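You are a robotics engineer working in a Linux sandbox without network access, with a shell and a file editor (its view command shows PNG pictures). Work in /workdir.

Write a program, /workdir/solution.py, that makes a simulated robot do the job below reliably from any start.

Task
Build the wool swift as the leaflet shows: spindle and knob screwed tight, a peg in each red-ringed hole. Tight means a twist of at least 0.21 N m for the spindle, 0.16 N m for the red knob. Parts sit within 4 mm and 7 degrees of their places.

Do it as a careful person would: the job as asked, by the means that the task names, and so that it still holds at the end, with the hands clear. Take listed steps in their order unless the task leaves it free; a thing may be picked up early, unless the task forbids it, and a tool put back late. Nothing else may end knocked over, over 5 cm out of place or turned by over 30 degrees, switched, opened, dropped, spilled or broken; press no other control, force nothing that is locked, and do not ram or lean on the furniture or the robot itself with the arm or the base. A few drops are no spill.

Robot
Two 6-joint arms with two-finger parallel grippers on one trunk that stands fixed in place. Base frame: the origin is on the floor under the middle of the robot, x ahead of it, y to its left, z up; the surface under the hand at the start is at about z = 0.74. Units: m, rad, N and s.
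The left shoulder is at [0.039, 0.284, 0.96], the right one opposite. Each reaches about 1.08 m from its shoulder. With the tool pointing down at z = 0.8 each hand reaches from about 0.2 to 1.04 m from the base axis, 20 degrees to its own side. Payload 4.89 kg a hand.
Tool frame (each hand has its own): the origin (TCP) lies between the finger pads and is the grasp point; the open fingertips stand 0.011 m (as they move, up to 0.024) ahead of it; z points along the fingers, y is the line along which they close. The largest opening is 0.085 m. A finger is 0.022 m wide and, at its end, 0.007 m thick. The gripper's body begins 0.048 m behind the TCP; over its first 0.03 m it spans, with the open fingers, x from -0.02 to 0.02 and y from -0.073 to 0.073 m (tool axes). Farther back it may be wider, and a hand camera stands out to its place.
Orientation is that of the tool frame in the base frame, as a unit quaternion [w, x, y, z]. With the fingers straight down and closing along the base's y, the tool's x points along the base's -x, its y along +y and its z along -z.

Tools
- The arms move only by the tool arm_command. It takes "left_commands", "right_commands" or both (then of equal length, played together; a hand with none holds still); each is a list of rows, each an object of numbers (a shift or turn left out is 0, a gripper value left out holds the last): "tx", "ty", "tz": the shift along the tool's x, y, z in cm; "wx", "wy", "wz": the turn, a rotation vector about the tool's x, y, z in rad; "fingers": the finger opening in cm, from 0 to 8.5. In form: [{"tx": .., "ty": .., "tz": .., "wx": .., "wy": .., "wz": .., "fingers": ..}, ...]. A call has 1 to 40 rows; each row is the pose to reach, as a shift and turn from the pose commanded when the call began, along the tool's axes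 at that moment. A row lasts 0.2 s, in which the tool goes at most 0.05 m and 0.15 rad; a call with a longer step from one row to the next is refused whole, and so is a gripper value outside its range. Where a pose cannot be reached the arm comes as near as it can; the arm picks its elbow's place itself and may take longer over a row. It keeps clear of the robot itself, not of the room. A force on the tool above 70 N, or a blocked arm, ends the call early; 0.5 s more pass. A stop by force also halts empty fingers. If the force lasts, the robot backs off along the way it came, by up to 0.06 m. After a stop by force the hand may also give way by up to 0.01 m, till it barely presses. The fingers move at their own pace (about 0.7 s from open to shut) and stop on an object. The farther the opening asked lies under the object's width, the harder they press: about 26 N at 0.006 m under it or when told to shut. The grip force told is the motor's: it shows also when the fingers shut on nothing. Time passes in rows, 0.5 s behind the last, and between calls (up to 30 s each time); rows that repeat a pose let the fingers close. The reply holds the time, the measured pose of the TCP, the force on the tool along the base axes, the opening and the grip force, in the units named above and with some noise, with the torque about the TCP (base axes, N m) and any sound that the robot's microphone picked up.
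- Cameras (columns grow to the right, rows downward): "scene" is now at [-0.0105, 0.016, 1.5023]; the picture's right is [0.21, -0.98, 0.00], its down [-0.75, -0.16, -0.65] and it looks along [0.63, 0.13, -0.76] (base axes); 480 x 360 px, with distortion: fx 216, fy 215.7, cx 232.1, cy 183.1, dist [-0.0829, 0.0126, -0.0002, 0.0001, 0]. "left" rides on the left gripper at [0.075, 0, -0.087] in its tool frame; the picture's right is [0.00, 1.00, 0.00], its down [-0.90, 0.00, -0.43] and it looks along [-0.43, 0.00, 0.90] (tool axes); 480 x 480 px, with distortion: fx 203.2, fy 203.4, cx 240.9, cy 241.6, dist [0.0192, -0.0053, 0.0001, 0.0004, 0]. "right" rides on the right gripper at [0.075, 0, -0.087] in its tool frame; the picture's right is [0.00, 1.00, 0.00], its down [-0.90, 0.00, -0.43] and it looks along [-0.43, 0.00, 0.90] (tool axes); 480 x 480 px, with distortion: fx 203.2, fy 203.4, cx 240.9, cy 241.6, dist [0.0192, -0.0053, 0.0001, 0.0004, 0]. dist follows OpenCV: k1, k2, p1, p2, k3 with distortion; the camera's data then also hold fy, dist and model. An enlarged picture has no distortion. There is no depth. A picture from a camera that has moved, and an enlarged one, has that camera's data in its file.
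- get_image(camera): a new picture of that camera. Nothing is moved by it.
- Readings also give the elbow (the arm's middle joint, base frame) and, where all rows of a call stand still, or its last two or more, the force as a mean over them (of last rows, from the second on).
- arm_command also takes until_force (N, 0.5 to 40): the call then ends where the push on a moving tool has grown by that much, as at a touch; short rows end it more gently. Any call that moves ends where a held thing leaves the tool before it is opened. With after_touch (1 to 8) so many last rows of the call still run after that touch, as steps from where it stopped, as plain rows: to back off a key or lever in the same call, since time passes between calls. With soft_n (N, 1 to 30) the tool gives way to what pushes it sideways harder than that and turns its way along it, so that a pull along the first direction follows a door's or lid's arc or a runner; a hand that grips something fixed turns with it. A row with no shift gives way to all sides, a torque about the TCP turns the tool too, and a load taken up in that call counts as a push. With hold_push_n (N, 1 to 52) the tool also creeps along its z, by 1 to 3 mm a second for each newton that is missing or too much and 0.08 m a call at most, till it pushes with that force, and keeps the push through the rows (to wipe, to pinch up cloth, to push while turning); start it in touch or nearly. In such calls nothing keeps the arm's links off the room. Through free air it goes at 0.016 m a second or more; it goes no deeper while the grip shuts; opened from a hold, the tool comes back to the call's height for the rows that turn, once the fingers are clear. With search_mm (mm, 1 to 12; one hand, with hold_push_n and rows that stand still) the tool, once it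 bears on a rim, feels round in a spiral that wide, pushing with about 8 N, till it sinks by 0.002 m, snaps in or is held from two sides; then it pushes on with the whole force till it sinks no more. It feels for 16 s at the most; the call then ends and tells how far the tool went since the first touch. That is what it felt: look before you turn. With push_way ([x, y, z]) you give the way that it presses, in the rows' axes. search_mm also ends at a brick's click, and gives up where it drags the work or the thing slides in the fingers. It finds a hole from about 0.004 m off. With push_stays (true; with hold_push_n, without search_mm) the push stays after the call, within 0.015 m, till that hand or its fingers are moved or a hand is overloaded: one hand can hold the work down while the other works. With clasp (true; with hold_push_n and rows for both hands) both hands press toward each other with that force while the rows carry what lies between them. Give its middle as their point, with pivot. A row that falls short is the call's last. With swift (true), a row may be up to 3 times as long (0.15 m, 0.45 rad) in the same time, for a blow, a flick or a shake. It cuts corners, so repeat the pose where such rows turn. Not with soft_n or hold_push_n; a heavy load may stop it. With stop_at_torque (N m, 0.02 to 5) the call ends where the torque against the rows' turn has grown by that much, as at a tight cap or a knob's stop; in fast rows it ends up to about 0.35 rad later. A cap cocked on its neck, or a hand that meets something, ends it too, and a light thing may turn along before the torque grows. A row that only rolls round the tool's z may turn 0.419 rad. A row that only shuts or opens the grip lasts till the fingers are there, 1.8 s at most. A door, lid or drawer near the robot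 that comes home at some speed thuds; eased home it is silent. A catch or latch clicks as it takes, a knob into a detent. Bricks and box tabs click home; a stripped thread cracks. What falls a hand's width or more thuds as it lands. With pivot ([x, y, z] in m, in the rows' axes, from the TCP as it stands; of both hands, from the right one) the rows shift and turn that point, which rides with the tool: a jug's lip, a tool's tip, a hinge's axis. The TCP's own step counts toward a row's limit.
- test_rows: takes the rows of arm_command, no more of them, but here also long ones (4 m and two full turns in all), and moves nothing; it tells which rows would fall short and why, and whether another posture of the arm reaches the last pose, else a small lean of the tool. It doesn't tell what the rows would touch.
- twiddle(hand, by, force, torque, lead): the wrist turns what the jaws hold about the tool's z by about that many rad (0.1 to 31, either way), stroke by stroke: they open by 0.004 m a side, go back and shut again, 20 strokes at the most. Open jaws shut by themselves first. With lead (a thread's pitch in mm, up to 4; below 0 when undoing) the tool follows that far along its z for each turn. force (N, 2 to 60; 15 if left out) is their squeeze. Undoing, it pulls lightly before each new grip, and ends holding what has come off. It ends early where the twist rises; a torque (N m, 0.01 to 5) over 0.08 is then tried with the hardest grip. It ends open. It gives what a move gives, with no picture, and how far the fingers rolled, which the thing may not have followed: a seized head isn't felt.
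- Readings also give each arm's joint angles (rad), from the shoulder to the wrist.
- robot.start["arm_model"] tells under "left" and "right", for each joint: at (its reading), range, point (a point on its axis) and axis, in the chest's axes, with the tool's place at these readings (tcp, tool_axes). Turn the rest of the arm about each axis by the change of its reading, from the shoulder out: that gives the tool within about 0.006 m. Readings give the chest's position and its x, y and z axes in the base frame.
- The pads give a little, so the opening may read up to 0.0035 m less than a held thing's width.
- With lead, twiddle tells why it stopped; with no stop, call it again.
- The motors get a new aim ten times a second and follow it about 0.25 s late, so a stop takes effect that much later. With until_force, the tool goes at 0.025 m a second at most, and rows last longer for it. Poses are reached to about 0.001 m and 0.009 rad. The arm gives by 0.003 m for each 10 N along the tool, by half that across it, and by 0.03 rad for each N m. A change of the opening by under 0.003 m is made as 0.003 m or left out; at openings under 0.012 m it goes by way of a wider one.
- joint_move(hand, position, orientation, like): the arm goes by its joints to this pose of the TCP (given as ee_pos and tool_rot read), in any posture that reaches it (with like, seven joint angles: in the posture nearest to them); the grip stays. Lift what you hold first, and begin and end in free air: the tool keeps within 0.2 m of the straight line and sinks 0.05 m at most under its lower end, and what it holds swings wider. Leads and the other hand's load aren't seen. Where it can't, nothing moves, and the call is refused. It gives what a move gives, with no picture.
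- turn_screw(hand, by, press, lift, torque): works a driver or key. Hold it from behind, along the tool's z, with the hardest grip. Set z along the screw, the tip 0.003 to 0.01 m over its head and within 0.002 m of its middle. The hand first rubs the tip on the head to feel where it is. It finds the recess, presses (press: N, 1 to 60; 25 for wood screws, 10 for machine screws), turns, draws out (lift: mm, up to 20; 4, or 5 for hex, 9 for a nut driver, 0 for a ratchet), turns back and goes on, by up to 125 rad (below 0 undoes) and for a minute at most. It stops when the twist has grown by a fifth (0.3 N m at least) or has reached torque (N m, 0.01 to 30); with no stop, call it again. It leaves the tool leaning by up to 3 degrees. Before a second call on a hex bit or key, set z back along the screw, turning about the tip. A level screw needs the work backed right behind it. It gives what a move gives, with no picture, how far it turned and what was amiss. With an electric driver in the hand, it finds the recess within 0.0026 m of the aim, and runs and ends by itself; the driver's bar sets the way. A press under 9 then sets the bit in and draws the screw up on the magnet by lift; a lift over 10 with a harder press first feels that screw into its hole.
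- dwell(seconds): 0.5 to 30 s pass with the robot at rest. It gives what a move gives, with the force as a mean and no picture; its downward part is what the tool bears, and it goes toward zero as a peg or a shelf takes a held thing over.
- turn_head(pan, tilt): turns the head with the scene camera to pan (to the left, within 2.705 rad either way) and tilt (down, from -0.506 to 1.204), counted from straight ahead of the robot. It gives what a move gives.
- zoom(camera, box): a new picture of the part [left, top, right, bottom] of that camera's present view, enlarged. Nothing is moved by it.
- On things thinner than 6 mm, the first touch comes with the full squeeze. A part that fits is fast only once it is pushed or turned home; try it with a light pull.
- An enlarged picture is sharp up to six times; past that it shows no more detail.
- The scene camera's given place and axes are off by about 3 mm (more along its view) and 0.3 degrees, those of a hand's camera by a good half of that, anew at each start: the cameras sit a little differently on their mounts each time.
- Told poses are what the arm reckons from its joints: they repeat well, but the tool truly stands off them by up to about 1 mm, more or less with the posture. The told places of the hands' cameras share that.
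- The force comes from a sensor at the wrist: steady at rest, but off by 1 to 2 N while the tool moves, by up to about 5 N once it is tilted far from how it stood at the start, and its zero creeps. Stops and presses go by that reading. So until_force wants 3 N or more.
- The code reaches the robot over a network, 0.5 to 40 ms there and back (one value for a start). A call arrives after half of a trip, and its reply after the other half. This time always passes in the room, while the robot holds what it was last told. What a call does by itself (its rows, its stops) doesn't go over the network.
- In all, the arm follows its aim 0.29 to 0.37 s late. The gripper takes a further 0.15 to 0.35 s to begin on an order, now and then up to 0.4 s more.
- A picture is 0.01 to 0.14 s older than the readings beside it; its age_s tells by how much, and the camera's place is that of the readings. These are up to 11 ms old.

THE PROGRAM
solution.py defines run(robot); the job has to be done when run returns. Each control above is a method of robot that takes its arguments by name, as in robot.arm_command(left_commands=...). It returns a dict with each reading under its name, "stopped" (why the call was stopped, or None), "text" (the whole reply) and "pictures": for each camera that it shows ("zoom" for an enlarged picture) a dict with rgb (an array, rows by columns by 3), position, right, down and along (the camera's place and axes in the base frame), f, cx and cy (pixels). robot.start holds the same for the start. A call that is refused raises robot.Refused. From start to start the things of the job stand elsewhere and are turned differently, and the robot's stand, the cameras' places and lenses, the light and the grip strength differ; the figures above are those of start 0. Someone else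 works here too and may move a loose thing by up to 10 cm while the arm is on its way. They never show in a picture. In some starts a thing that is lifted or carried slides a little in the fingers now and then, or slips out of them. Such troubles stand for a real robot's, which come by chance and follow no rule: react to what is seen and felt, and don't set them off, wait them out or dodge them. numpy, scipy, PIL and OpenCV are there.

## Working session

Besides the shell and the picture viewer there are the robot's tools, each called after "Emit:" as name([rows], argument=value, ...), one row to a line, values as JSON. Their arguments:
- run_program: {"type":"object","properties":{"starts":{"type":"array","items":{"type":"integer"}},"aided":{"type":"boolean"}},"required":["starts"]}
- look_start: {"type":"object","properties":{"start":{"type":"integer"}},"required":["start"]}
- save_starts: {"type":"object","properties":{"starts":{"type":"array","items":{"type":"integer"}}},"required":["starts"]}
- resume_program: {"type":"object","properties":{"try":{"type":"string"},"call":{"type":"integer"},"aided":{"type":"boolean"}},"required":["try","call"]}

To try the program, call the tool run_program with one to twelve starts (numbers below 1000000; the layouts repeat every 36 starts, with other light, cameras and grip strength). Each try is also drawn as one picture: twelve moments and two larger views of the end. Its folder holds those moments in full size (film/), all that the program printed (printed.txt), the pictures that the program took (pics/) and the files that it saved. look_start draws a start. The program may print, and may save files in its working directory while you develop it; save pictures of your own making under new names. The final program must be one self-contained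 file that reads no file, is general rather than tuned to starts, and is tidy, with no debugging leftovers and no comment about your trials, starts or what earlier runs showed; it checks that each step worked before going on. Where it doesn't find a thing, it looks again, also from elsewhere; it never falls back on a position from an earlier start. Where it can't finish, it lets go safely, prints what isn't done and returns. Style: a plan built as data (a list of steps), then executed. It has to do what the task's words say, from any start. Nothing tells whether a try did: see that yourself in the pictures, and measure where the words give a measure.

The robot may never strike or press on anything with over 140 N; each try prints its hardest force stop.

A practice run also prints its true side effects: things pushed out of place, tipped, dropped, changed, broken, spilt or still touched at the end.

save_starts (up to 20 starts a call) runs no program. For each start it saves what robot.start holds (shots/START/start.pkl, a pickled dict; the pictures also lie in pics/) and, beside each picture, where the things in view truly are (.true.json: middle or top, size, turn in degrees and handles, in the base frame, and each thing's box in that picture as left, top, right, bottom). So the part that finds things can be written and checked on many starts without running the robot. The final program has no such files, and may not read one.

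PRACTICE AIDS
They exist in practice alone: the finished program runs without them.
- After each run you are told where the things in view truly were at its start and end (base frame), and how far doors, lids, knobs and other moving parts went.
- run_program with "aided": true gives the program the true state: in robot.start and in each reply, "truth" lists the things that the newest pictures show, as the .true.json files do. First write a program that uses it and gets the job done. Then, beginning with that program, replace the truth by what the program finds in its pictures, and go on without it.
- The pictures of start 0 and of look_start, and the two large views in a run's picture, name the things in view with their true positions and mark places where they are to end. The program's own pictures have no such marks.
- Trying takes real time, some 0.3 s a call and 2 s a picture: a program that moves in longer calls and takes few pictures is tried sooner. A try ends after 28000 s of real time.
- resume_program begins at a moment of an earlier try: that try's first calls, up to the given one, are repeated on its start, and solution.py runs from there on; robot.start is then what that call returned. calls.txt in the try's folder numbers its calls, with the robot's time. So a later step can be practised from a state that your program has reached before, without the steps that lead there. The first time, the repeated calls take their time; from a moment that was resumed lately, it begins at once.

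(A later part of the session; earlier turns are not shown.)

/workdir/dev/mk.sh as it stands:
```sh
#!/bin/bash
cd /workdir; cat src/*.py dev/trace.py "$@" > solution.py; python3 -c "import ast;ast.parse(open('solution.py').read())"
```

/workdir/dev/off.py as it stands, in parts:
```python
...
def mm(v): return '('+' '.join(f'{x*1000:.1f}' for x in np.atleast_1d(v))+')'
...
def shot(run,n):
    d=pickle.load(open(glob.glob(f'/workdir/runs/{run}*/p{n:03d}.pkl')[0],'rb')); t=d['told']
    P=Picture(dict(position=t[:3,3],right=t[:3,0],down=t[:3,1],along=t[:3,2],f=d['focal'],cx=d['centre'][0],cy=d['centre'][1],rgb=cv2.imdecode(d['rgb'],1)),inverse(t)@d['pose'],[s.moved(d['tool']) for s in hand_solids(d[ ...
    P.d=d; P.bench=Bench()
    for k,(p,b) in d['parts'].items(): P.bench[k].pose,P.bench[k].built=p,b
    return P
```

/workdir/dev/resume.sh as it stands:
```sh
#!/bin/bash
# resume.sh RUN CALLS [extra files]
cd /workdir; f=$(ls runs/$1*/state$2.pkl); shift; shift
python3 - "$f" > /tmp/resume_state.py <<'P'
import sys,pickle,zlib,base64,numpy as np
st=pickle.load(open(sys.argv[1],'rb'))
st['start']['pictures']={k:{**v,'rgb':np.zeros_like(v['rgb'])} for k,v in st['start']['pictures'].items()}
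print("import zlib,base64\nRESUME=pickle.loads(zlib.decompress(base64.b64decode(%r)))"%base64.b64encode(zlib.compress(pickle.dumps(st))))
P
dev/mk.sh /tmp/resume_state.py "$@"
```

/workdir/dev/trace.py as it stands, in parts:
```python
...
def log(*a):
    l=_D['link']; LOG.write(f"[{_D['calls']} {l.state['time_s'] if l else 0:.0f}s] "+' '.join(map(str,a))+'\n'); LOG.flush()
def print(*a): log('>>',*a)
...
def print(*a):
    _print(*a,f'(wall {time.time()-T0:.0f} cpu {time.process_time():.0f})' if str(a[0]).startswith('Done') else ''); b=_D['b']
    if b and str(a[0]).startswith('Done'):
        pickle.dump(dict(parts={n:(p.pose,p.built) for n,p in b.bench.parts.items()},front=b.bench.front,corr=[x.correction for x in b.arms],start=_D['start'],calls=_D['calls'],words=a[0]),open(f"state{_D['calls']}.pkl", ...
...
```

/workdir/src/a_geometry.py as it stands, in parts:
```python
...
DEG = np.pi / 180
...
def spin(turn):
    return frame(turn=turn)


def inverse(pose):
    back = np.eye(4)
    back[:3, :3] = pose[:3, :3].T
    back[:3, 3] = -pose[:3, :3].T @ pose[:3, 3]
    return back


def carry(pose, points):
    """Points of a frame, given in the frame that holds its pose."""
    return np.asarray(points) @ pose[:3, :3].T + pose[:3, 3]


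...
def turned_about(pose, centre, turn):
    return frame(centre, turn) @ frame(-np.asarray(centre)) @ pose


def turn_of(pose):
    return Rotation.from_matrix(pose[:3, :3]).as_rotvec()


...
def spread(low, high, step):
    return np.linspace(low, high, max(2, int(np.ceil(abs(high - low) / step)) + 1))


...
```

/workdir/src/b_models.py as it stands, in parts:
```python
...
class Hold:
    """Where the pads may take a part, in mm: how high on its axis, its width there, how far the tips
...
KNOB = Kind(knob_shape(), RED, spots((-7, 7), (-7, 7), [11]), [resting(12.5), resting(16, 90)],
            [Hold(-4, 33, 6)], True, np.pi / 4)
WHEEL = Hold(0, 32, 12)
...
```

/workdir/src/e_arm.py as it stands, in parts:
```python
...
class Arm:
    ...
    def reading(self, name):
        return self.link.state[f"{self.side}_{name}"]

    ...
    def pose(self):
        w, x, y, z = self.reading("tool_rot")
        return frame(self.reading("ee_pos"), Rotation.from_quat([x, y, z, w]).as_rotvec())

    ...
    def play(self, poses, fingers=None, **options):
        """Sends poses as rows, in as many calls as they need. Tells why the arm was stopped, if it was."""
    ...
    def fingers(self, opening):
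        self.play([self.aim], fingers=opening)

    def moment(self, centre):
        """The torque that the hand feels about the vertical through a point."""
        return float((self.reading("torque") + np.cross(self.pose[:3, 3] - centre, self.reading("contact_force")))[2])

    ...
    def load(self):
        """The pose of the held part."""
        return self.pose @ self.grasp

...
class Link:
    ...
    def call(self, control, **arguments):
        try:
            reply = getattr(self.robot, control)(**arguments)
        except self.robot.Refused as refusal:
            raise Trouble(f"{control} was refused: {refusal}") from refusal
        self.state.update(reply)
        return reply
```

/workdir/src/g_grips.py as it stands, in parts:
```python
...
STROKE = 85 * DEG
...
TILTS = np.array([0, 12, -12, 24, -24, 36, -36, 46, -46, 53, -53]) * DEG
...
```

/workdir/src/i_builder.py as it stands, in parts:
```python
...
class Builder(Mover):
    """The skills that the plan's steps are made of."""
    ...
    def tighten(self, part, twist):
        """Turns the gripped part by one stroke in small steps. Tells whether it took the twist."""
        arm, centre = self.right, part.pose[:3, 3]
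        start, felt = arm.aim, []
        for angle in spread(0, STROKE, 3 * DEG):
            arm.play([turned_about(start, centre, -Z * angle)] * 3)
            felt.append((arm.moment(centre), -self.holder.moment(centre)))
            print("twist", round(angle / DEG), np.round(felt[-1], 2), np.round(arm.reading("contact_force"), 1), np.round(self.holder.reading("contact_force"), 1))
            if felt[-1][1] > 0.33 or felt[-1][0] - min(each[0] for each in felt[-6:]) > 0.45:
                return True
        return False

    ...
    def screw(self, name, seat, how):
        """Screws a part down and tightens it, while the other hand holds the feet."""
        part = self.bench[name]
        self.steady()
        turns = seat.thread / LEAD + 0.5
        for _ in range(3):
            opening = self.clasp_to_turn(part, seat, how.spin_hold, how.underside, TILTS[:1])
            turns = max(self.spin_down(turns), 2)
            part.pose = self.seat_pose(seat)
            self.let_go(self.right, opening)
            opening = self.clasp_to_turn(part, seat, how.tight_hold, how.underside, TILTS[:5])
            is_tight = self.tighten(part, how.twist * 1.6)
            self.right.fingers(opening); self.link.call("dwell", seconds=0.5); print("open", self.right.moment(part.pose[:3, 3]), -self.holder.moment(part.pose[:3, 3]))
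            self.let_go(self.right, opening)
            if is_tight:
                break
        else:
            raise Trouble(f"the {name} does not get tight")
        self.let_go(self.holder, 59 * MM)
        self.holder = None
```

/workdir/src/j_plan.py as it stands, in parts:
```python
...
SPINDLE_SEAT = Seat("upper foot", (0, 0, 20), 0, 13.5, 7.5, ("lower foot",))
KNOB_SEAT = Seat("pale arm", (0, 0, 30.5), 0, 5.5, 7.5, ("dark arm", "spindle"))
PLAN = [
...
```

View /tmp/a.png

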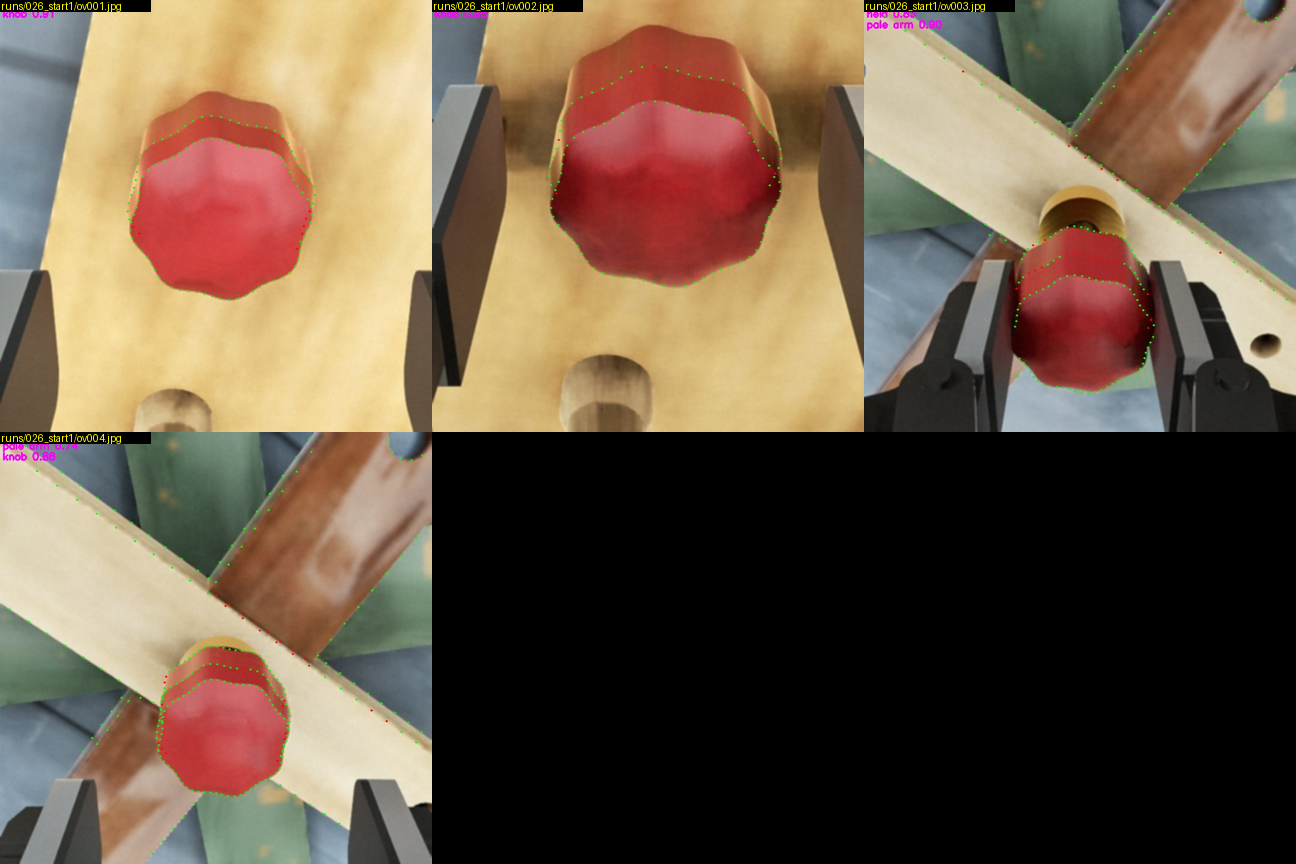

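```bash
cd /workdir && python3 - <<'E'
p='src/j_plan.py'; s=open(p).read()
s=s.replace('(0, 0, 30.5), 0, 5.5, 7.5,','(0, 0, 30.5), 0, 3.7, 9.3,').replace("Hold(-4, 33, 6)","Hold(-4, 34, 6)")
open(p,'w').write(s)
p='src/b_models.py'; s=open(p).read()
s=s.replace("Hold(-4, 33, 6)","Hold(-4, 34, 6)")
open(p,'w').write(s)
p='src/i_builder.py'; s=open(p).read()
s=s.replace("how.underside, TILTS[:5])","how.underside, TILTS[:1] if how.tight_hold == how.spin_hold else TILTS[:5])")
s=s.replace("spread(0, STROKE, 3 * DEG)","spread(0, STROKE, 2 * DEG)")
s=s.replace("""            if felt[-1][1] > 0.33 or felt[-1][0] - min(each[0] for each in felt[-6:]) > 0.45:
""","""            if felt[-1][0] - felt[0][0] > twist:
                for _ in range(4):
                    self.link.call("dwell", seconds=0.5); print("dwell", round(arm.moment(centre), 2), round(-self.holder.moment(centre), 2))
""")
s=s.replace("""self.right.fingers(opening); self.link.call("dwell", seconds=0.5); print("open", self.right.moment(part.pose[:3, 3]), -self.holder.moment(part.pose[:3, 3]))""",
"""self.right.fingers(opening); [(self.link.call("dwell", seconds=0.5), print("open", round(self.right.moment(part.pose[:3, 3]), 2), round(-self.holder.moment(part.pose[:3, 3]), 2))) for _ in range(3)]""")
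open(p,'w').write(s)
E
python3 - <<'E'
import pickle,numpy as np
f='/workdir/runs/026_start1/state220.pkl'; st=pickle.load(open(f,'rb')); st['parts']['knob'][0][2,3]+=0.0018; pickle.dump(st,open(f,'wb'))
E
dev/resume.sh 026 220
```

```text
(no output)
```

Emit:
resume_program(try="026_start1", call=220, aided=true)

```text
start 1: the program ran to its end; ended at 1113 s after 141 calls; force stops 0; side effects: none; picture: runs/027_start1/film.png
truly, at the start (base frame, m): lower foot middle [0.813, 0.265, 0.753], turned -166.0 degrees; upper foot middle [0.719, 0.091, 0.753], turned -34.0 degrees; wooden spacer middle [0.669, -0.144, 0.775], turned -90.0 degrees; bearing ring middle [0.638, -0.082, 0.768], turned -90.0 degrees; dark arm middle [0.878, 0.43, 0.749], turned 9.0 degrees; pale arm middle [0.822, 0.638, 0.749], turned 5.0 degrees; brass collar middle [0.589, -0.145, 0.768], turned -90.0 degrees; peg middle [0.848, -0.081, 0.798], turned -90.0 degrees; peg middle [0.849, -0.141, 0.798], turned -90.0 degrees; peg middle [0.793, -0.081, 0.798], turned -90.0 degrees; peg middle [0.794, -0.141, 0.798], turned -90.0 degrees; spindle middle [0.842, -0.254, 0.753], turned -178.0 degrees; red knob middle [0.734, -0.146, 0.776], turned -90.0 degrees; parts board middle [0.713, -0.112, 0.752], turned -90.0 degrees
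truly, at the end (base frame, m): lower foot middle [0.501, 0.131, 0.753], turned 134.0 degrees; upper foot middle [0.501, 0.131, 0.753], turned 45.0 degrees; dark arm middle [0.501, 0.131, 0.82], turned -12.0 degrees; pale arm middle [0.501, 0.131, 0.82], turned -102.0 degrees; peg middle [0.533, 0.277, 0.863], turned -57.0 degrees; peg middle [0.469, -0.016, 0.863], turned -74.0 degrees; peg middle [0.354, 0.163, 0.863], turned -72.0 degrees; peg middle [0.647, 0.099, 0.863], turned -72.0 degrees; red knob middle [0.501, 0.131, 0.852], turned -118.0 degrees
[361 1113s] >> Done: put in the fourth peg. (wall 722 cpu 12)
```

```bash
cd /workdir; cat runs/027*/log.txt | cut -c1-170 | awk '!/twist/ || (++n%3==0)'
```

```text
[223 713s]   track ov001 lower foot OK 0.69/160 (2.2 0.2 -0.4) (0.2) err(2.8 -0.2 0.0) yaw-0.3 
[226 720s]   feel l 4 free (0.5 0.3 0.2) F [0.0, -0.9, 0.2]
[227 722s]   shut l (45.2) 24.1
[229 729s]   track ov002 pale arm OK 0.74/94 (-1.2 -1.1 0.3) (-0.7) err(0.4 -0.6 -0.0) yaw0.4 
[231 733s]   feel r 4 free (-0.1 -0.4 0.1) F [0.0, 0.4, 0.2]
[232 735s]   shut r (33.5) 24.6
[233 804s]   twiddle 30.0 fingers rolled: 19.199 | strokes: 7 z 0.8697
[234 869s]   twiddle 30.0 fingers rolled: 15.708 | strokes: 6 z 0.8666
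[235 904s]   STOP twiddle it turns too hard, or the strokes slip, at about 0.34 N m
[235 904s]   twiddle 15.0 fingers rolled: 3.438 | strokes: 4 | stopped: it turns too hard, or the strokes slip, at about 0.34 N m z 0.8663
[239 912s]   track ov003 pale arm NO 0.16/90 (-0.6 3.5 -0.1) (-2.5) err(0.4 0.4 -0.0) yaw14.4 colour 0.53
[239 912s]   track ov003 pale arm OK 0.66/112 (-0.0 -1.0 0.3) (-14.3) err(0.4 -0.6 -0.0) yaw0.2 
[241 916s]   settle 2 (-0.3 -0.1 -0.7) (-0.1 0.1 -0.1)
[242 918s]   feel r 4 free (0.3 0.4 0.4) F [0.2, 0.6, 0.7]
[243 920s]   shut r (33.5) 24.9
[246 924s] >> twist 4 [0.19 0.08] [0.1 0.9 0.6] [-0.3 -1.6  0.1] 
[249 928s] >> twist 10 [0.17 0.32] [0.3 0.7 0.8] [ 0.6 -1.7  0.3] 
[252 932s] >> twist 16 [0.11 0.1 ] [0.7 1.1 0.9] [-0.3 -1.7  0.5] 
[255 936s] >> twist 22 [0.1  0.31] [-1.8 -0.9  1.3] [ 0.7 -1.6  0.3] 
[258 940s] >> twist 28 [0.17 0.26] [-0.2  0.7  0.7] [ 0.6 -1.4  0.2] 
[261 944s] >> twist 34 [0.27 0.52] [-3.5 -0.2  0.4] [ 1.7 -2.2  0.3] 
[264 948s] >> twist 40 [0.23 0.62] [-1.5  3.9  0.4] [ 2.1 -2.4  0.3] 
[267 951s] >> twist 45 [0.21 0.62] [-3.1  4.1  0.4] [ 2.6 -1.8  1.6] 
[270 955s] >> twist 51 [0.18 0.33] [-3.7  2.6  1.2] [ 2.2 -2.3  0.4] 
[273 959s] >> twist 57 [0.22 0.61] [-1.2  3.4  0. ] [ 2.5 -3.1  0.3] 
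[276 963s] >> twist 63 [0.17 0.74] [-2.2  2.6  0.9] [ 2.4 -4.   0. ] 
[279 967s] >> twist 69 [0.07 0.11] [-1.5  3.8  0.7] [ 0.7 -2.   0.6] 
[282 971s] >> twist 75 [0.05 0.38] [-2.3  3.8  0.2] [ 0.9 -2.3  2. ] 
[285 975s] >> twist 81 [0.2  0.68] [-2.7  3.9  0.3] [ 2.1 -2.3  1.3] 
[288 978s] >> dwell 0.13 0.33 
[289 979s] >> dwell 0.2 0.7 
[290 980s] >> dwell 0.14 0.49 
[291 981s] >> dwell 0.12 0.29 
[293 984s] >> open -0.01 0.09 
[294 985s] >> open -0.01 0.22 
[295 986s] >> open -0.0 0.13 
[299 993s] >> Done: screw the knob tight. (wall 618 cpu 2)
[299 993s]   plan peg 1 r w19/35 lean0 yaw15 [ 0.792 -0.139  0.764] 
[302 1005s]   track ov004 peg 1 OK 0.97/78 (3.1 -1.2 -0.1) (0.0) err(0.9 0.5 0.5) 
[302 1005s]   plan peg 1 r w19/35 lean0 yaw15 [ 0.795 -0.14   0.764] 
[304 1010s]   feel r 4 free (0.1 0.5 0.1) F [0.5, 0.4, 0.7]
[305 1010s]   track ov005 peg 1 OK 0.71/80 (0.7 -0.0 -0.1) (0.0) err(1.6 0.5 0.5) 
[306 1012s]   shut r (18.5) 24.6
[309 1017s]   grasp ov006 peg 1 0.75/85 0.56/84 (1.6 -0.3 -0.1) (-0.1 0.2 -0.0) err(1.1 0.4 -0.4) tilt1
[309 1017s]   track ov006 dark arm OK 0.83/128 (0.1 0.7 -0.2) (2.1) err(0.4 0.1 -0.0) yaw0.2 
[312 1022s]   settle 3 (-0.0 0.3 0.2) (-0.1 -0.2 0.0)
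[313 1025s]   feel r 4 free (0.1 0.1 0.2) F [1.0, 0.5, 1.0]
[316 1028s]   track ov007 dark arm OK 0.82/131 (0.0 0.0 -0.4) (0.3) err(0.4 0.1 -0.0) yaw0.5 
[316 1028s]   track ov007 peg 1 OK 0.74/78 (0.6 0.3 -0.1) (0.0) err(0.4 0.7 0.8) 
[316 1028s] >> Done: put in the first peg. (wall 646 cpu 5)
[316 1028s]   plan peg 2 r w19/35 lean0 yaw30 [ 0.791 -0.079  0.764] 
[318 1033s]   track ov008 peg 2 OK 0.90/78 (3.1 -0.9 -0.1) (0.0) err(1.4 0.8 0.5) 
[318 1033s]   plan peg 2 r w19/35 lean0 yaw30 [ 0.794 -0.08   0.764] 
[320 1038s]   feel r 4 free (0.2 -0.1 0.2) F [0.4, 0.8, 0.8]
[321 1038s]   track ov009 peg 2 OK 0.79/80 (-0.6 -0.6 -0.1) (0.0) err(0.9 0.3 0.5) 
[322 1039s]   shut r (18.5) 24.4
[325 1046s]   grasp ov010 peg 2 0.58/84 0.58/84 (0.7 -0.6 -0.1) (-0.0 0.4 0.0) err(0.3 -0.6 -0.1)
[325 1046s]   track ov010 dark arm OK 0.82/158 (0.3 -0.2 0.1) (0.0) err(0.8 -0.1 -0.0) yaw0.5 
[327 1051s]   feel r 4 free (-0.2 0.1 0.3) F [0.2, 1.1, 1.6]
[330 1054s]   track ov011 dark arm OK 0.69/135 (0.5 -0.1 0.2) (-0.2) err(0.2 -0.2 -0.0) yaw0.4 
[330 1054s]   track ov011 peg 2 OK 0.76/78 (0.7 0.9 -0.1) (0.0) err(0.5 0.3 0.2) 
[330 1054s] >> Done: put in the second peg. (wall 669 cpu 8)
[330 1054s]   plan peg 3 r w19/35 lean0 yaw15 [ 0.847 -0.139  0.764] 
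[332 1060s]   track ov012 peg 3 OK 0.68/78 (2.8 -1.3 -0.1) (0.0) err(0.6 0.9 0.5) 
[332 1060s]   plan peg 3 r w19/35 lean0 yaw15 [ 0.85  -0.14   0.764] 
[334 1066s]   feel r 4 free (0.3 -0.0 -0.9) F [0.3, 1.4, 0.7]
[335 1066s]   track ov013 peg 3 OK 0.88/80 (0.7 -0.0 -0.3) (0.0) err(1.3 0.9 0.5) 
[336 1067s]   shut r (18.5) 24.6
[339 1074s]   grasp ov014 peg 3 0.76/84 (1.5 0.1 -0.1) (-0.3 0.1 -0.0) err(0.5 0.0 0.7)
[339 1074s]   track ov014 pale arm OK 0.95/153 (-0.4 0.1 0.5) (0.5) err(-0.1 -0.2 -0.0) yaw-0.2 
[342 1078s]   settle 3 (0.1 0.3 0.4) (-0.1 0.0 -0.2)
[343 1082s]   feel r 4 free (-0.0 0.4 -0.2) F [0.3, 1.3, 1.2]
[346 1085s]   track ov015 pale arm OK 0.83/139 (-0.1 0.1 0.6) (-0.2) err(-0.2 -0.1 -0.0) yaw-0.3 
[346 1085s]   track ov015 peg 3 OK 0.76/78 (0.8 0.7 0.2) (0.0) err(0.5 -0.1 -0.1) 
[346 1085s] >> Done: put in the third peg. (wall 697 cpu 10)
[346 1085s]   plan peg 4 r w19/35 lean0 yaw15 [ 0.846 -0.079  0.764] 
[348 1090s]   track ov016 peg 4 OK 0.70/78 (2.5 -1.4 0.1) (0.0) err(0.8 0.8 0.5) 
[348 1090s]   plan peg 4 r w19/35 lean0 yaw15 [ 0.849 -0.08   0.764] 
[350 1095s]   feel r 4 free (-0.0 0.1 0.2) F [0.5, 1.2, 1.1]
[351 1095s]   track ov017 peg 4 OK 0.65/80 (-0.2 -0.0 0.1) (0.0) err(0.6 0.8 0.5) 
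[352 1096s]   shut r (18.5) 24.6
[355 1103s]   grasp ov018 peg 4 0.76/84 (-0.0 -0.7 0.0) (0.3 0.2 0.0) err(0.4 0.7 0.2)
[355 1103s]   track ov018 pale arm OK 0.93/120 (0.3 0.0 0.0) (0.0) err(0.1 -0.1 -0.0) yaw-0.3 
[357 1106s]   settle 2 (0.1 -0.2 0.5) (0.2 0.2 0.1)
[358 1110s]   feel r 4 free (0.2 0.4 -0.2) F [0.4, 1.4, 1.4]
[361 1113s]   track ov019 pale arm OK 0.76/125 (-0.1 -0.7 0.1) (0.0) err(0.1 -0.8 -0.0) yaw-0.3 
[361 1113s]   track ov019 peg 4 OK 0.79/78 (0.5 0.7 -0.1) (0.0) err(0.4 0.3 1.1) 
[361 1113s] >> Done: put in the fourth peg. (wall 722 cpu 12)
```

```bash
cd /workdir/dev && python3 - <<'E'
from off import *
for run,ns in (('023',(1,2,3,6)),('025',(3,16)),('026',(3,4)),('027',(1,2,3,6,19))):
  for n in ns:
    P=shot(run,n); print(run,n,[(t['name'],t['yaw'],t['centre'][2]) for t in P.d['truth'] if t['name'] in('spindle','red knob','dark arm','lower foot','brass collar','wooden spacer')])
print([t for t in P.d['truth'] if t['name']=='red knob'])
E
cat > /tmp/x2.py <<'E'
def run(robot):
    b=Builder(robot); a=b.right; L=b.link; c=a.pose[:3,3]
    def yaws(): return [(t['name'][:5],t['yaw']) for t in L.state['truth'] if t['name'] in('spindle','red knob','dark arm')]
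    L.call('get_image',camera='left')
    g=a.aim
    def show(tag): log(tag,f"tool {turn_of(inverse(g)@a.pose)[2]/DEG:.1f} R {a.moment(c):.2f} L {-b.left.moment(c):.2f}",mm(a.opening),a.reading('contact_force'),yaws())
    show('start')
    for ang in list(range(-2,-25,-2))+list(range(-20,13,2)):
        a.play([g@spin(Z*ang*DEG)]); show(ang)
    for i in range(3): L.call('dwell',seconds=1); show('dwell')
    a.play([a.aim@spin(-Z*k*2*DEG) for k in range(1,25)]); show('undone')
    a.fingers(0.045); show('open'); a.fingers(0); show('shut')
    for tq in (0.1,0.2,0.3):
        r=a.play([a.aim@spin(Z*k*1.5*DEG) for k in range(1,40)],stop_at_torque=tq); show(f'stop {tq} {bool(r)}')
        a.fingers(0.045); show('open'); a.fingers(0); show('shut')
    log(L.state['text'])
E
cd /workdir; dev/resume.sh 026 220 /tmp/x2.py
```

```text
023 1 [('lower foot', 135.0, 0.753), ('dark arm', 9.0, 0.749), ('brass collar', -90.0, 0.768), ('spindle', -74.0, 0.805)]
023 2 [('lower foot', 135.0, 0.753), ('dark arm', 9.0, 0.749), ('brass collar', -90.0, 0.768), ('spindle', -74.0, 0.805)]
023 3 [('lower foot', 134.0, 0.753), ('dark arm', 9.0, 0.749), ('brass collar', -90.0, 0.768), ('spindle', -67.0, 0.798)]
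023 6 [('lower foot', 134.0, 0.753), ('wooden spacer', -60.0, 0.876), ('dark arm', 9.0, 0.749), ('brass collar', -90.0, 0.768), ('spindle', -70.0, 0.798)]
025 3 [('lower foot', 134.0, 0.753), ('wooden spacer', -61.0, 0.791), ('dark arm', 9.0, 0.749), ('brass collar', -90.0, 0.768), ('spindle', -70.0, 0.798)]
025 16 [('lower foot', 134.0, 0.753), ('wooden spacer', -61.0, 0.791), ('dark arm', 0.0, 0.82), ('brass collar', -45.0, 0.833), ('spindle', -70.0, 0.798)]
026 3 [('lower foot', 134.0, 0.753), ('wooden spacer', -61.0, 0.791), ('dark arm', 0.0, 0.82), ('brass collar', -46.0, 0.833), ('spindle', -70.0, 0.798), ('red knob', -64.0, 0.877)]
026 4 [('lower foot', 135.0, 0.753), ('wooden spacer', -60.0, 0.791), ('dark arm', 0.0, 0.82), ('brass collar', -45.0, 0.833), ('spindle', -70.0, 0.798), ('red knob', -63.0, 0.86)]
027 1 [('lower foot', 135.0, 0.753), ('wooden spacer', -60.0, 0.791), ('dark arm', 0.0, 0.82), ('brass collar', -45.0, 0.833), ('spindle', -70.0, 0.798), ('red knob', -64.0, 0.86)]
027 2 [('lower foot', 134.0, 0.753), ('dark arm', 0.0, 0.82), ('brass collar', -46.0, 0.833), ('spindle', -71.0, 0.798), ('red knob', -65.0, 0.86)]
027 3 [('lower foot', 134.0, 0.753), ('dark arm', -16.0, 0.82), ('brass collar', -60.0, 0.833), ('spindle', -102.0, 0.798), ('red knob', -96.0, 0.852)]
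027 6 [('lower foot', 134.0, 0.753), ('dark arm', -13.0, 0.82), ('brass collar', -57.0, 0.833), ('spindle', -124.0, 0.798), ('red knob', -118.0, 0.852)]
027 19 [('lower foot', 134.0, 0.753), ('dark arm', -12.0, 0.82), ('brass collar', -57.0, 0.833), ('spindle', -124.0, 0.798), ('red knob', -118.0, 0.852)]
[{'name': 'red knob', 'centre': [0.501, 0.131, 0.852], 'size': [0.034, 0.034, 0.025], 'yaw': -118.0, 'tilt': 0, 'foot_top_z': [0.84, 0.865]}]
```

Emit:
resume_program(try="027_start1", call=243, aided=true)

```text
start 1: the program ran to its end; ended at 980 s after 45 calls; force stops 0; side effects: swift cross is still touched; swift knob is still touched; picture: runs/028_start1/film.png
truly, at the start (base frame, m): lower foot middle [0.813, 0.265, 0.753], turned -166.0 degrees; upper foot middle [0.719, 0.091, 0.753], turned -34.0 degrees; wooden spacer middle [0.669, -0.144, 0.775], turned -90.0 degrees; bearing ring middle [0.638, -0.082, 0.768], turned -90.0 degrees; dark arm middle [0.878, 0.43, 0.749], turned 9.0 degrees; pale arm middle [0.822, 0.638, 0.749], turned 5.0 degrees; brass collar middle [0.589, -0.145, 0.768], turned -90.0 degrees; peg middle [0.848, -0.081, 0.798], turned -90.0 degrees; peg middle [0.849, -0.141, 0.798], turned -90.0 degrees; peg middle [0.793, -0.081, 0.798], turned -90.0 degrees; peg middle [0.794, -0.141, 0.798], turned -90.0 degrees; spindle middle [0.842, -0.254, 0.753], turned -178.0 degrees; red knob middle [0.734, -0.146, 0.776], turned -90.0 degrees; parts board middle [0.713, -0.112, 0.752], turned -90.0 degrees
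truly, at the end (base frame, m): lower foot middle [0.5, 0.132, 0.753], turned 134.0 degrees; upper foot middle [0.5, 0.131, 0.753], turned 44.0 degrees; wooden spacer middle [0.501, 0.131, 0.791], turned -105.0 degrees; bearing ring middle [0.5, 0.131, 0.806], turned -96.0 degrees; dark arm middle [0.5, 0.131, 0.82], turned -16.0 degrees; pale arm middle [0.5, 0.131, 0.82], turned -105.0 degrees; brass collar middle [0.5, 0.131, 0.833], turned -60.0 degrees; spindle middle [0.5, 0.132, 0.798], turned -116.0 degrees; red knob middle [0.5, 0.132, 0.852], turned -110.0 degrees; parts board middle [0.713, -0.112, 0.752], turned -90.0 degrees
```

```bash
cd /workdir; cat runs/028*/log.txt | cut -d']' -f2- | cut -c1-150 | tr -d "'," | head -56
```

```text
 start tool 0.0 R 0.03 L 0.23 (33.5) [-2.2 0.1 1.2] [(dark  -16.0) (spind -102.0) (red k -96.0)]
 -2 tool -1.6 R -0.10 L 0.36 (33.5) [-0.5 0.7 0.4] [(dark  -16.0) (spind -102.0) (red k -96.0)]
 -4 tool -3.6 R -0.11 L 0.23 (33.5) [0.1 0.5 0.7] [(dark  -15.0) (spind -101.0) (red k -95.0)]
 -6 tool -5.4 R -0.10 L 0.18 (33.3) [0.9 0.3 0.4] [(dark  -15.0) (spind -101.0) (red k -95.0)]
 -8 tool -7.5 R -0.13 L 0.26 (33.3) [0.3 1.0 0.7] [(dark  -15.0) (spind -101.0) (red k -95.0)]
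 -10 tool -9.5 R -0.12 L 0.19 (33.3) [0.3 0.5 0.8] [(dark  -15.0) (spind -101.0) (red k -95.0)]
 -12 tool -11.6 R -0.17 L 0.20 (33.5) [0.4 0.5 0.4] [(dark  -14.0) (spind -100.0) (red k -94.0)]
 -14 tool -13.2 R -0.19 L 0.11 (33.5) [0.5 0.6 0.9] [(dark  -14.0) (spind -100.0) (red k -94.0)]
 -16 tool -15.2 R -0.21 L 0.17 (33.5) [0.7 0.7 0.1] [(dark  -12.0) (spind -98.0) (red k -92.0)]
 -18 tool -17.2 R -0.18 L 0.18 (33.5) [0.6 0.6 0.8] [(dark  -10.0) (spind -96.0) (red k -90.0)]
 -20 tool -19.4 R -0.17 L 0.15 (33.5) [0.3 0.7 0.3] [(dark  -8.0) (spind -94.0) (red k -88.0)]
 -22 tool -21.3 R -0.14 L 0.10 (33.5) [0.8 0.1 0.4] [(dark  -6.0) (spind -92.0) (red k -86.0)]
 -24 tool -23.3 R -0.16 L 0.12 (33.5) [0.4 0.6 0.7] [(dark  -4.0) (spind -90.0) (red k -84.0)]
 -20 tool -20.2 R 0.21 L 0.23 (33.5) [0.3 1.0 0.7] [(dark  -7.0) (spind -93.0) (red k -87.0)]
 -18 tool -18.1 R 0.21 L 0.13 (33.5) [0.2 0.2 0.7] [(dark  -9.0) (spind -95.0) (red k -89.0)]
 -16 tool -16.4 R 0.20 L 0.14 (33.5) [0.4 0.6 0.4] [(dark  -10.0) (spind -96.0) (red k -91.0)]
 -14 tool -14.1 R 0.23 L 0.15 (33.5) [0.4 0.6 0.4] [(dark  -13.0) (spind -99.0) (red k -93.0)]
 -12 tool -12.3 R 0.25 L 0.16 (33.5) [0.2 0.8 0.5] [(dark  -14.0) (spind -100.0) (red k -95.0)]
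 -10 tool -10.2 R 0.31 L 0.14 (33.5) [0.4 0.7 0.7] [(dark  -16.0) (spind -102.0) (red k -97.0)]
 -8 tool -8.6 R 0.27 L 0.21 (33.5) [0.3 1.0 0.5] [(dark  -16.0) (spind -104.0) (red k -98.0)]
 -6 tool -6.3 R 0.30 L 0.23 (33.5) [0.5 0.7 0.5] [(dark  -16.0) (spind -105.0) (red k -99.0)]
 -4 tool -4.5 R 0.32 L 0.18 (33.3) [0.6 0.5 0.7] [(dark  -16.0) (spind -106.0) (red k -100.0)]
 -2 tool -2.4 R 0.31 L 0.26 (33.3) [0.6 0.5 0.7] [(dark  -16.0) (spind -108.0) (red k -102.0)]
 0 tool -0.5 R 0.34 L 0.27 (33.3) [0.5 0.6 0.6] [(dark  -16.0) (spind -109.0) (red k -103.0)]
 2 tool 1.6 R 0.34 L 0.33 (33.3) [0.2 0.7 0.3] [(dark  -16.0) (spind -111.0) (red k -105.0)]
 4 tool 3.6 R 0.36 L 0.27 (33.3) [0.7 0.9 0.4] [(dark  -16.0) (spind -112.0) (red k -107.0)]
 6 tool 5.7 R 0.32 L 0.30 (33.3) [0.7 0.5 0.0] [(dark  -16.0) (spind -113.0) (red k -107.0)]
 8 tool 7.7 R 0.33 L 0.35 (33.3) [0.2 0.7 0.2] [(dark  -16.0) (spind -114.0) (red k -108.0)]
 10 tool 9.7 R 0.35 L 0.38 (33.5) [-0.2 0.0 0.5] [(dark  -16.0) (spind -115.0) (red k -109.0)]
 12 tool 11.6 R 0.32 L 0.31 (33.5) [0.2 0.9 0.3] [(dark  -16.0) (spind -115.0) (red k -110.0)]
 dwell tool 11.9 R 0.12 L 0.46 (33.5) [0.3 0.9 0.4] [(dark  -16.0) (spind -116.0) (red k -110.0)]
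 dwell tool 11.9 R 0.11 L 0.34 (33.5) [0.3 0.9 0.6] [(dark  -16.0) (spind -116.0) (red k -110.0)]
 dwell tool 11.9 R 0.10 L 0.24 (33.5) [0.1 0.9 0.5] [(dark  -16.0) (spind -116.0) (red k -110.0)]
 undone tool -35.4 R -0.05 L 0.40 (33.5) [0.2 1.1 0.3] [(dark  -14.0) (spind -114.0) (red k -72.0)]
 open tool -35.9 R -0.02 L -0.04 (45.2) [0.4 0.5 0.3] [(dark  -14.0) (spind -114.0) (red k -71.0)]
   shut r (33.5) 25.3
 shut tool -35.9 R -0.01 L 0.18 (33.5) [1.4 1.3 0.1] [(dark  -14.0) (spind -114.0) (red k -71.0)]
   STOP arm_command stopped in row 11 (right hand): the torque grew by the amount asked; the commanded pose is now the measured one
 stop 0.1 True tool -21.6 R -0.06 L 0.27 (33.5) [0.5 1.1 0.2] [(dark  -14.0) (spind -114.0) (red k -86.0)]
 open tool -21.6 R -0.01 L 0.21 (45.2) [0.3 1.1 0.5] [(dark  -14.0) (spind -114.0) (red k -86.0)]
   shut r (33.5) 24.6
 shut tool -21.6 R -0.01 L 0.42 (33.5) [0.4 0.7 0.7] [(dark  -14.0) (spind -114.0) (red k -86.0)]
   STOP arm_command stopped in row 7 (right hand): the torque grew by the amount asked; the commanded pose is now the measured one
 stop 0.2 True tool -13.5 R -0.01 L 0.45 (33.5) [-0.2 0.7 0.3] [(dark  -15.0) (spind -114.0) (red k -94.0)]
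 open tool -13.5 R 0.01 L 0.13 (45.2) [0.0 0.8 0.0] [(dark  -15.0) (spind -114.0) (red k -94.0)]
   shut r (33.5) 24.7
 shut tool -13.5 R 0.01 L 0.11 (33.5) [-0.1 0.7 0.7] [(dark  -15.0) (spind -114.0) (red k -94.0)]
   STOP arm_command stopped in row 14 (right hand): the torque grew by the amount asked; the commanded pose is now the measured one
 stop 0.3 True tool 3.6 R -0.20 L 0.18 (33.5) [0.4 0.7 0.5] [(dark  -16.0) (spind -116.0) (red k -110.0)]
 open tool 3.4 R 0.02 L 0.22 (45.2) [0.4 0.7 0.3] [(dark  -16.0) (spind -116.0) (red k -110.0)]
   shut r (33.5) 25.0
 shut tool 3.4 R 0.02 L 0.14 (33.5) [0.9 0.8 0.4] [(dark  -16.0) (spind -116.0) (red k -110.0)]
 time_s: 980.1
```

```bash
cd /workdir; cat > /tmp/x2.py <<'E'
def run(robot):
    b=Builder(robot); a=b.right; L=b.link; c=b.bench['spindle'].pose[:3,3].copy()
    c[:2]=carry(a.pose,Z*0.0215)[:2]
    def yaws(): return [t['yaw'] for t in L.state['truth'] if t['name'] in('spindle','lower foot')]
    L.call('get_image',camera='right')
    g=a.aim
    def show(tag): log(tag,f"R {a.moment(c):.2f} L {-b.left.moment(c):.2f}",a.reading('torque'),mm(a.opening),a.reading('contact_force'),yaws())
    show('start')
    for ang in list(range(3,85,3))+list(range(81,50,-5)):
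        a.play([turned_about(g,c,-Z*ang*DEG)]); show(ang)
    a.fingers(0.045); show('open')
E
dev/resume.sh 021 88 /tmp/x2.py
```

```text
(no output)
```

Emit:
resume_program(try="023_start1", call=112, aided=true)

```text
start 1: the program ran to its end; ended at 497 s after 37 calls; force stops 0; side effects: swift cross is still touched; picture: runs/029_start1/film.png
truly, at the start (base frame, m): lower foot middle [0.813, 0.265, 0.753], turned -166.0 degrees; upper foot middle [0.719, 0.091, 0.753], turned -34.0 degrees; wooden spacer middle [0.669, -0.144, 0.775], turned -90.0 degrees; bearing ring middle [0.638, -0.082, 0.768], turned -90.0 degrees; dark arm middle [0.878, 0.43, 0.749], turned 9.0 degrees; pale arm middle [0.822, 0.638, 0.749], turned 5.0 degrees; brass collar middle [0.589, -0.145, 0.768], turned -90.0 degrees; peg middle [0.848, -0.081, 0.798], turned -90.0 degrees; peg middle [0.849, -0.141, 0.798], turned -90.0 degrees; peg middle [0.793, -0.081, 0.798], turned -90.0 degrees; peg middle [0.794, -0.141, 0.798], turned -90.0 degrees; spindle middle [0.842, -0.254, 0.753], turned -178.0 degrees; red knob middle [0.734, -0.146, 0.776], turned -90.0 degrees; parts board middle [0.713, -0.112, 0.752], turned -90.0 degrees
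truly, at the end (base frame, m): lower foot middle [0.501, 0.132, 0.753], turned 135.0 degrees; upper foot middle [0.501, 0.132, 0.753], turned 45.0 degrees; wooden spacer middle [0.669, -0.144, 0.775], turned -90.0 degrees; bearing ring middle [0.638, -0.082, 0.768], turned -90.0 degrees; dark arm middle [0.878, 0.43, 0.749], turned 9.0 degrees; pale arm middle [0.822, 0.638, 0.749], turned 5.0 degrees; peg middle [0.848, -0.081, 0.798], turned -90.0 degrees; peg middle [0.849, -0.141, 0.798], turned -90.0 degrees; peg middle [0.793, -0.081, 0.798], turned -90.0 degrees; peg middle [0.794, -0.141, 0.798], turned -90.0 degrees; spindle middle [0.501, 0.132, 0.798], turned -75.0 degrees; red knob middle [0.734, -0.146, 0.776], turned -90.0 degrees; parts board middle [0.713, -0.112, 0.752], turned -90.0 degrees
```

```bash
cd /workdir; cat runs/029*/log.txt | cut -d']' -f2- | cut -c1-150 | tr -d "'," | head -56
```

```text
 start R 0.08 L -0.19 [-0.12 -0.13 0.09] (31.5) [-1.1 1.1 -0.4] [134.0 -67.0]
 3 R 0.31 L 0.03 [-0.38 0.24 0.31] (31.5) [-0.6 0.9 0.1] [134.0 -69.0]
 6 R 0.40 L 0.03 [-0.37 0.17 0.4] (31.5) [0.0 2.4 -0.6] [134.0 -70.0]
 9 R 0.44 L 0.13 [-0.23 0.17 0.45] (31.2) [-1.3 0.9 -0.2] [134.0 -72.0]
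 12 R 0.49 L 0.25 [-0.26 0.04 0.49] (31.5) [-0.4 1.8 -0.7] [134.0 -73.0]
 15 R 0.50 L 0.33 [-0.3 -0.04 0.51] (31.5) [-0.5 3.0 -0.6] [134.0 -75.0]
 18 R 0.48 L 0.31 [-0.21 0.18 0.49] (31.5) [-1.3 1.1 -0.7] [134.0 -75.0]
 21 R 0.45 L 0.32 [-0.26 0.14 0.46] (32.0) [-1.1 1.1 -0.3] [134.0 -75.0]
 24 R 0.40 L 0.29 [-0.25 0.15 0.41] (32.0) [-0.6 1.7 -0.8] [134.0 -75.0]
 27 R 0.32 L 0.56 [-0.28 0.1 0.35] (32.0) [-3.0 1.2 -0.2] [134.0 -75.0]
 30 R 0.20 L 0.15 [-0.25 0.1 0.22] (31.5) [-1.2 2.0 -0.7] [134.0 -75.0]
 33 R 0.29 L 0.09 [-0.19 0.26 0.3] (31.5) [-1.2 1.0 -1.1] [134.0 -75.0]
 36 R 0.34 L 0.50 [-0.23 -0.05 0.37] (31.2) [-3.5 1.7 -0.5] [134.0 -75.0]
 39 R 0.42 L 0.44 [-0.28 -0.16 0.44] (31.5) [-1.1 2.7 -0.9] [134.0 -76.0]
 42 R 0.37 L 0.20 [-0.12 0.14 0.39] (32.0) [-1.9 1.1 -1.0] [134.0 -76.0]
 45 R 0.33 L 0.41 [-0.23 0.02 0.35] (32.0) [-1.8 2.2 -0.7] [134.0 -76.0]
 48 R 0.31 L 0.44 [-0.19 0.1 0.33] (32.0) [-1.0 2.0 -0.9] [134.0 -76.0]
 51 R 0.22 L 0.44 [-0.2 -0.02 0.24] (32.0) [-0.3 2.7 -1.4] [134.0 -76.0]
 54 R 0.05 L 0.20 [-0.09 0.14 0.09] (31.5) [-3.5 2.4 -1.2] [134.0 -76.0]
 57 R 0.21 L 0.18 [-0.16 0.09 0.24] (31.5) [-1.4 2.5 -1.2] [134.0 -76.0]
 60 R 0.39 L 0.31 [-0.1 0.0 0.4] (31.5) [-0.3 1.5 -1.3] [134.0 -76.0]
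 63 R 0.45 L 0.38 [-0.04 -0.11 0.47] (31.5) [-0.1 2.1 -1.7] [134.0 -77.0]
 66 R 0.35 L 0.31 [-0.01 0.06 0.37] (32.0) [-0.9 2.0 -1.6] [134.0 -77.0]
 69 R 0.30 L 0.26 [0.02 0.08 0.32] (32.0) [-0.7 1.8 -1.4] [134.0 -77.0]
 72 R 0.26 L 0.40 [-0.02 0.04 0.28] (32.0) [-0.6 1.6 -1.1] [134.0 -77.0]
 75 R 0.21 L 0.26 [-0.11 0.02 0.23] (32.0) [-3.5 1.4 -0.8] [134.0 -77.0]
 78 R 0.16 L 0.31 [0.02 0.01 0.17] (31.5) [-1.7 0.9 -1.2] [134.0 -77.0]
 81 R 0.26 L 0.46 [-0.05 -0.07 0.27] (31.2) [-2.0 1.0 -1.1] [134.0 -77.0]
 84 R 0.39 L 0.30 [-0.05 -0.01 0.4] (31.5) [0.0 1.4 -1.1] [134.0 -77.0]
 81 R -0.33 L -0.05 [-0.05 0.03 -0.31] (31.5) [0.2 2.4 -1.5] [135.0 -77.0]
 76 R -0.58 L -0.49 [-0.11 -0.05 -0.57] (31.5) [0.6 1.3 -1.4] [135.0 -76.0]
 71 R -0.39 L -0.34 [-0.23 -0.07 -0.4] (32.0) [0.1 -1.3 -1.0] [135.0 -76.0]
 66 R -0.31 L -0.23 [-0.14 0.03 -0.32] (32.0) [0.8 -0.1 -1.5] [135.0 -76.0]
 61 R -0.26 L -0.27 [-0.28 -0.03 -0.26] (31.5) [0.6 0.1 -1.6] [135.0 -76.0]
 56 R -0.38 L -0.42 [-0.25 0.11 -0.37] (31.2) [0.4 2.0 -0.9] [135.0 -76.0]
 51 R -0.51 L -0.38 [-0.11 -0.04 -0.51] (31.5) [1.0 0.4 -1.3] [135.0 -75.0]
 open R -0.06 L -0.01 [-0.16 -0.04 -0.05] (45.2) [-0.2 1.5 -1.4] [135.0 -75.0]
```

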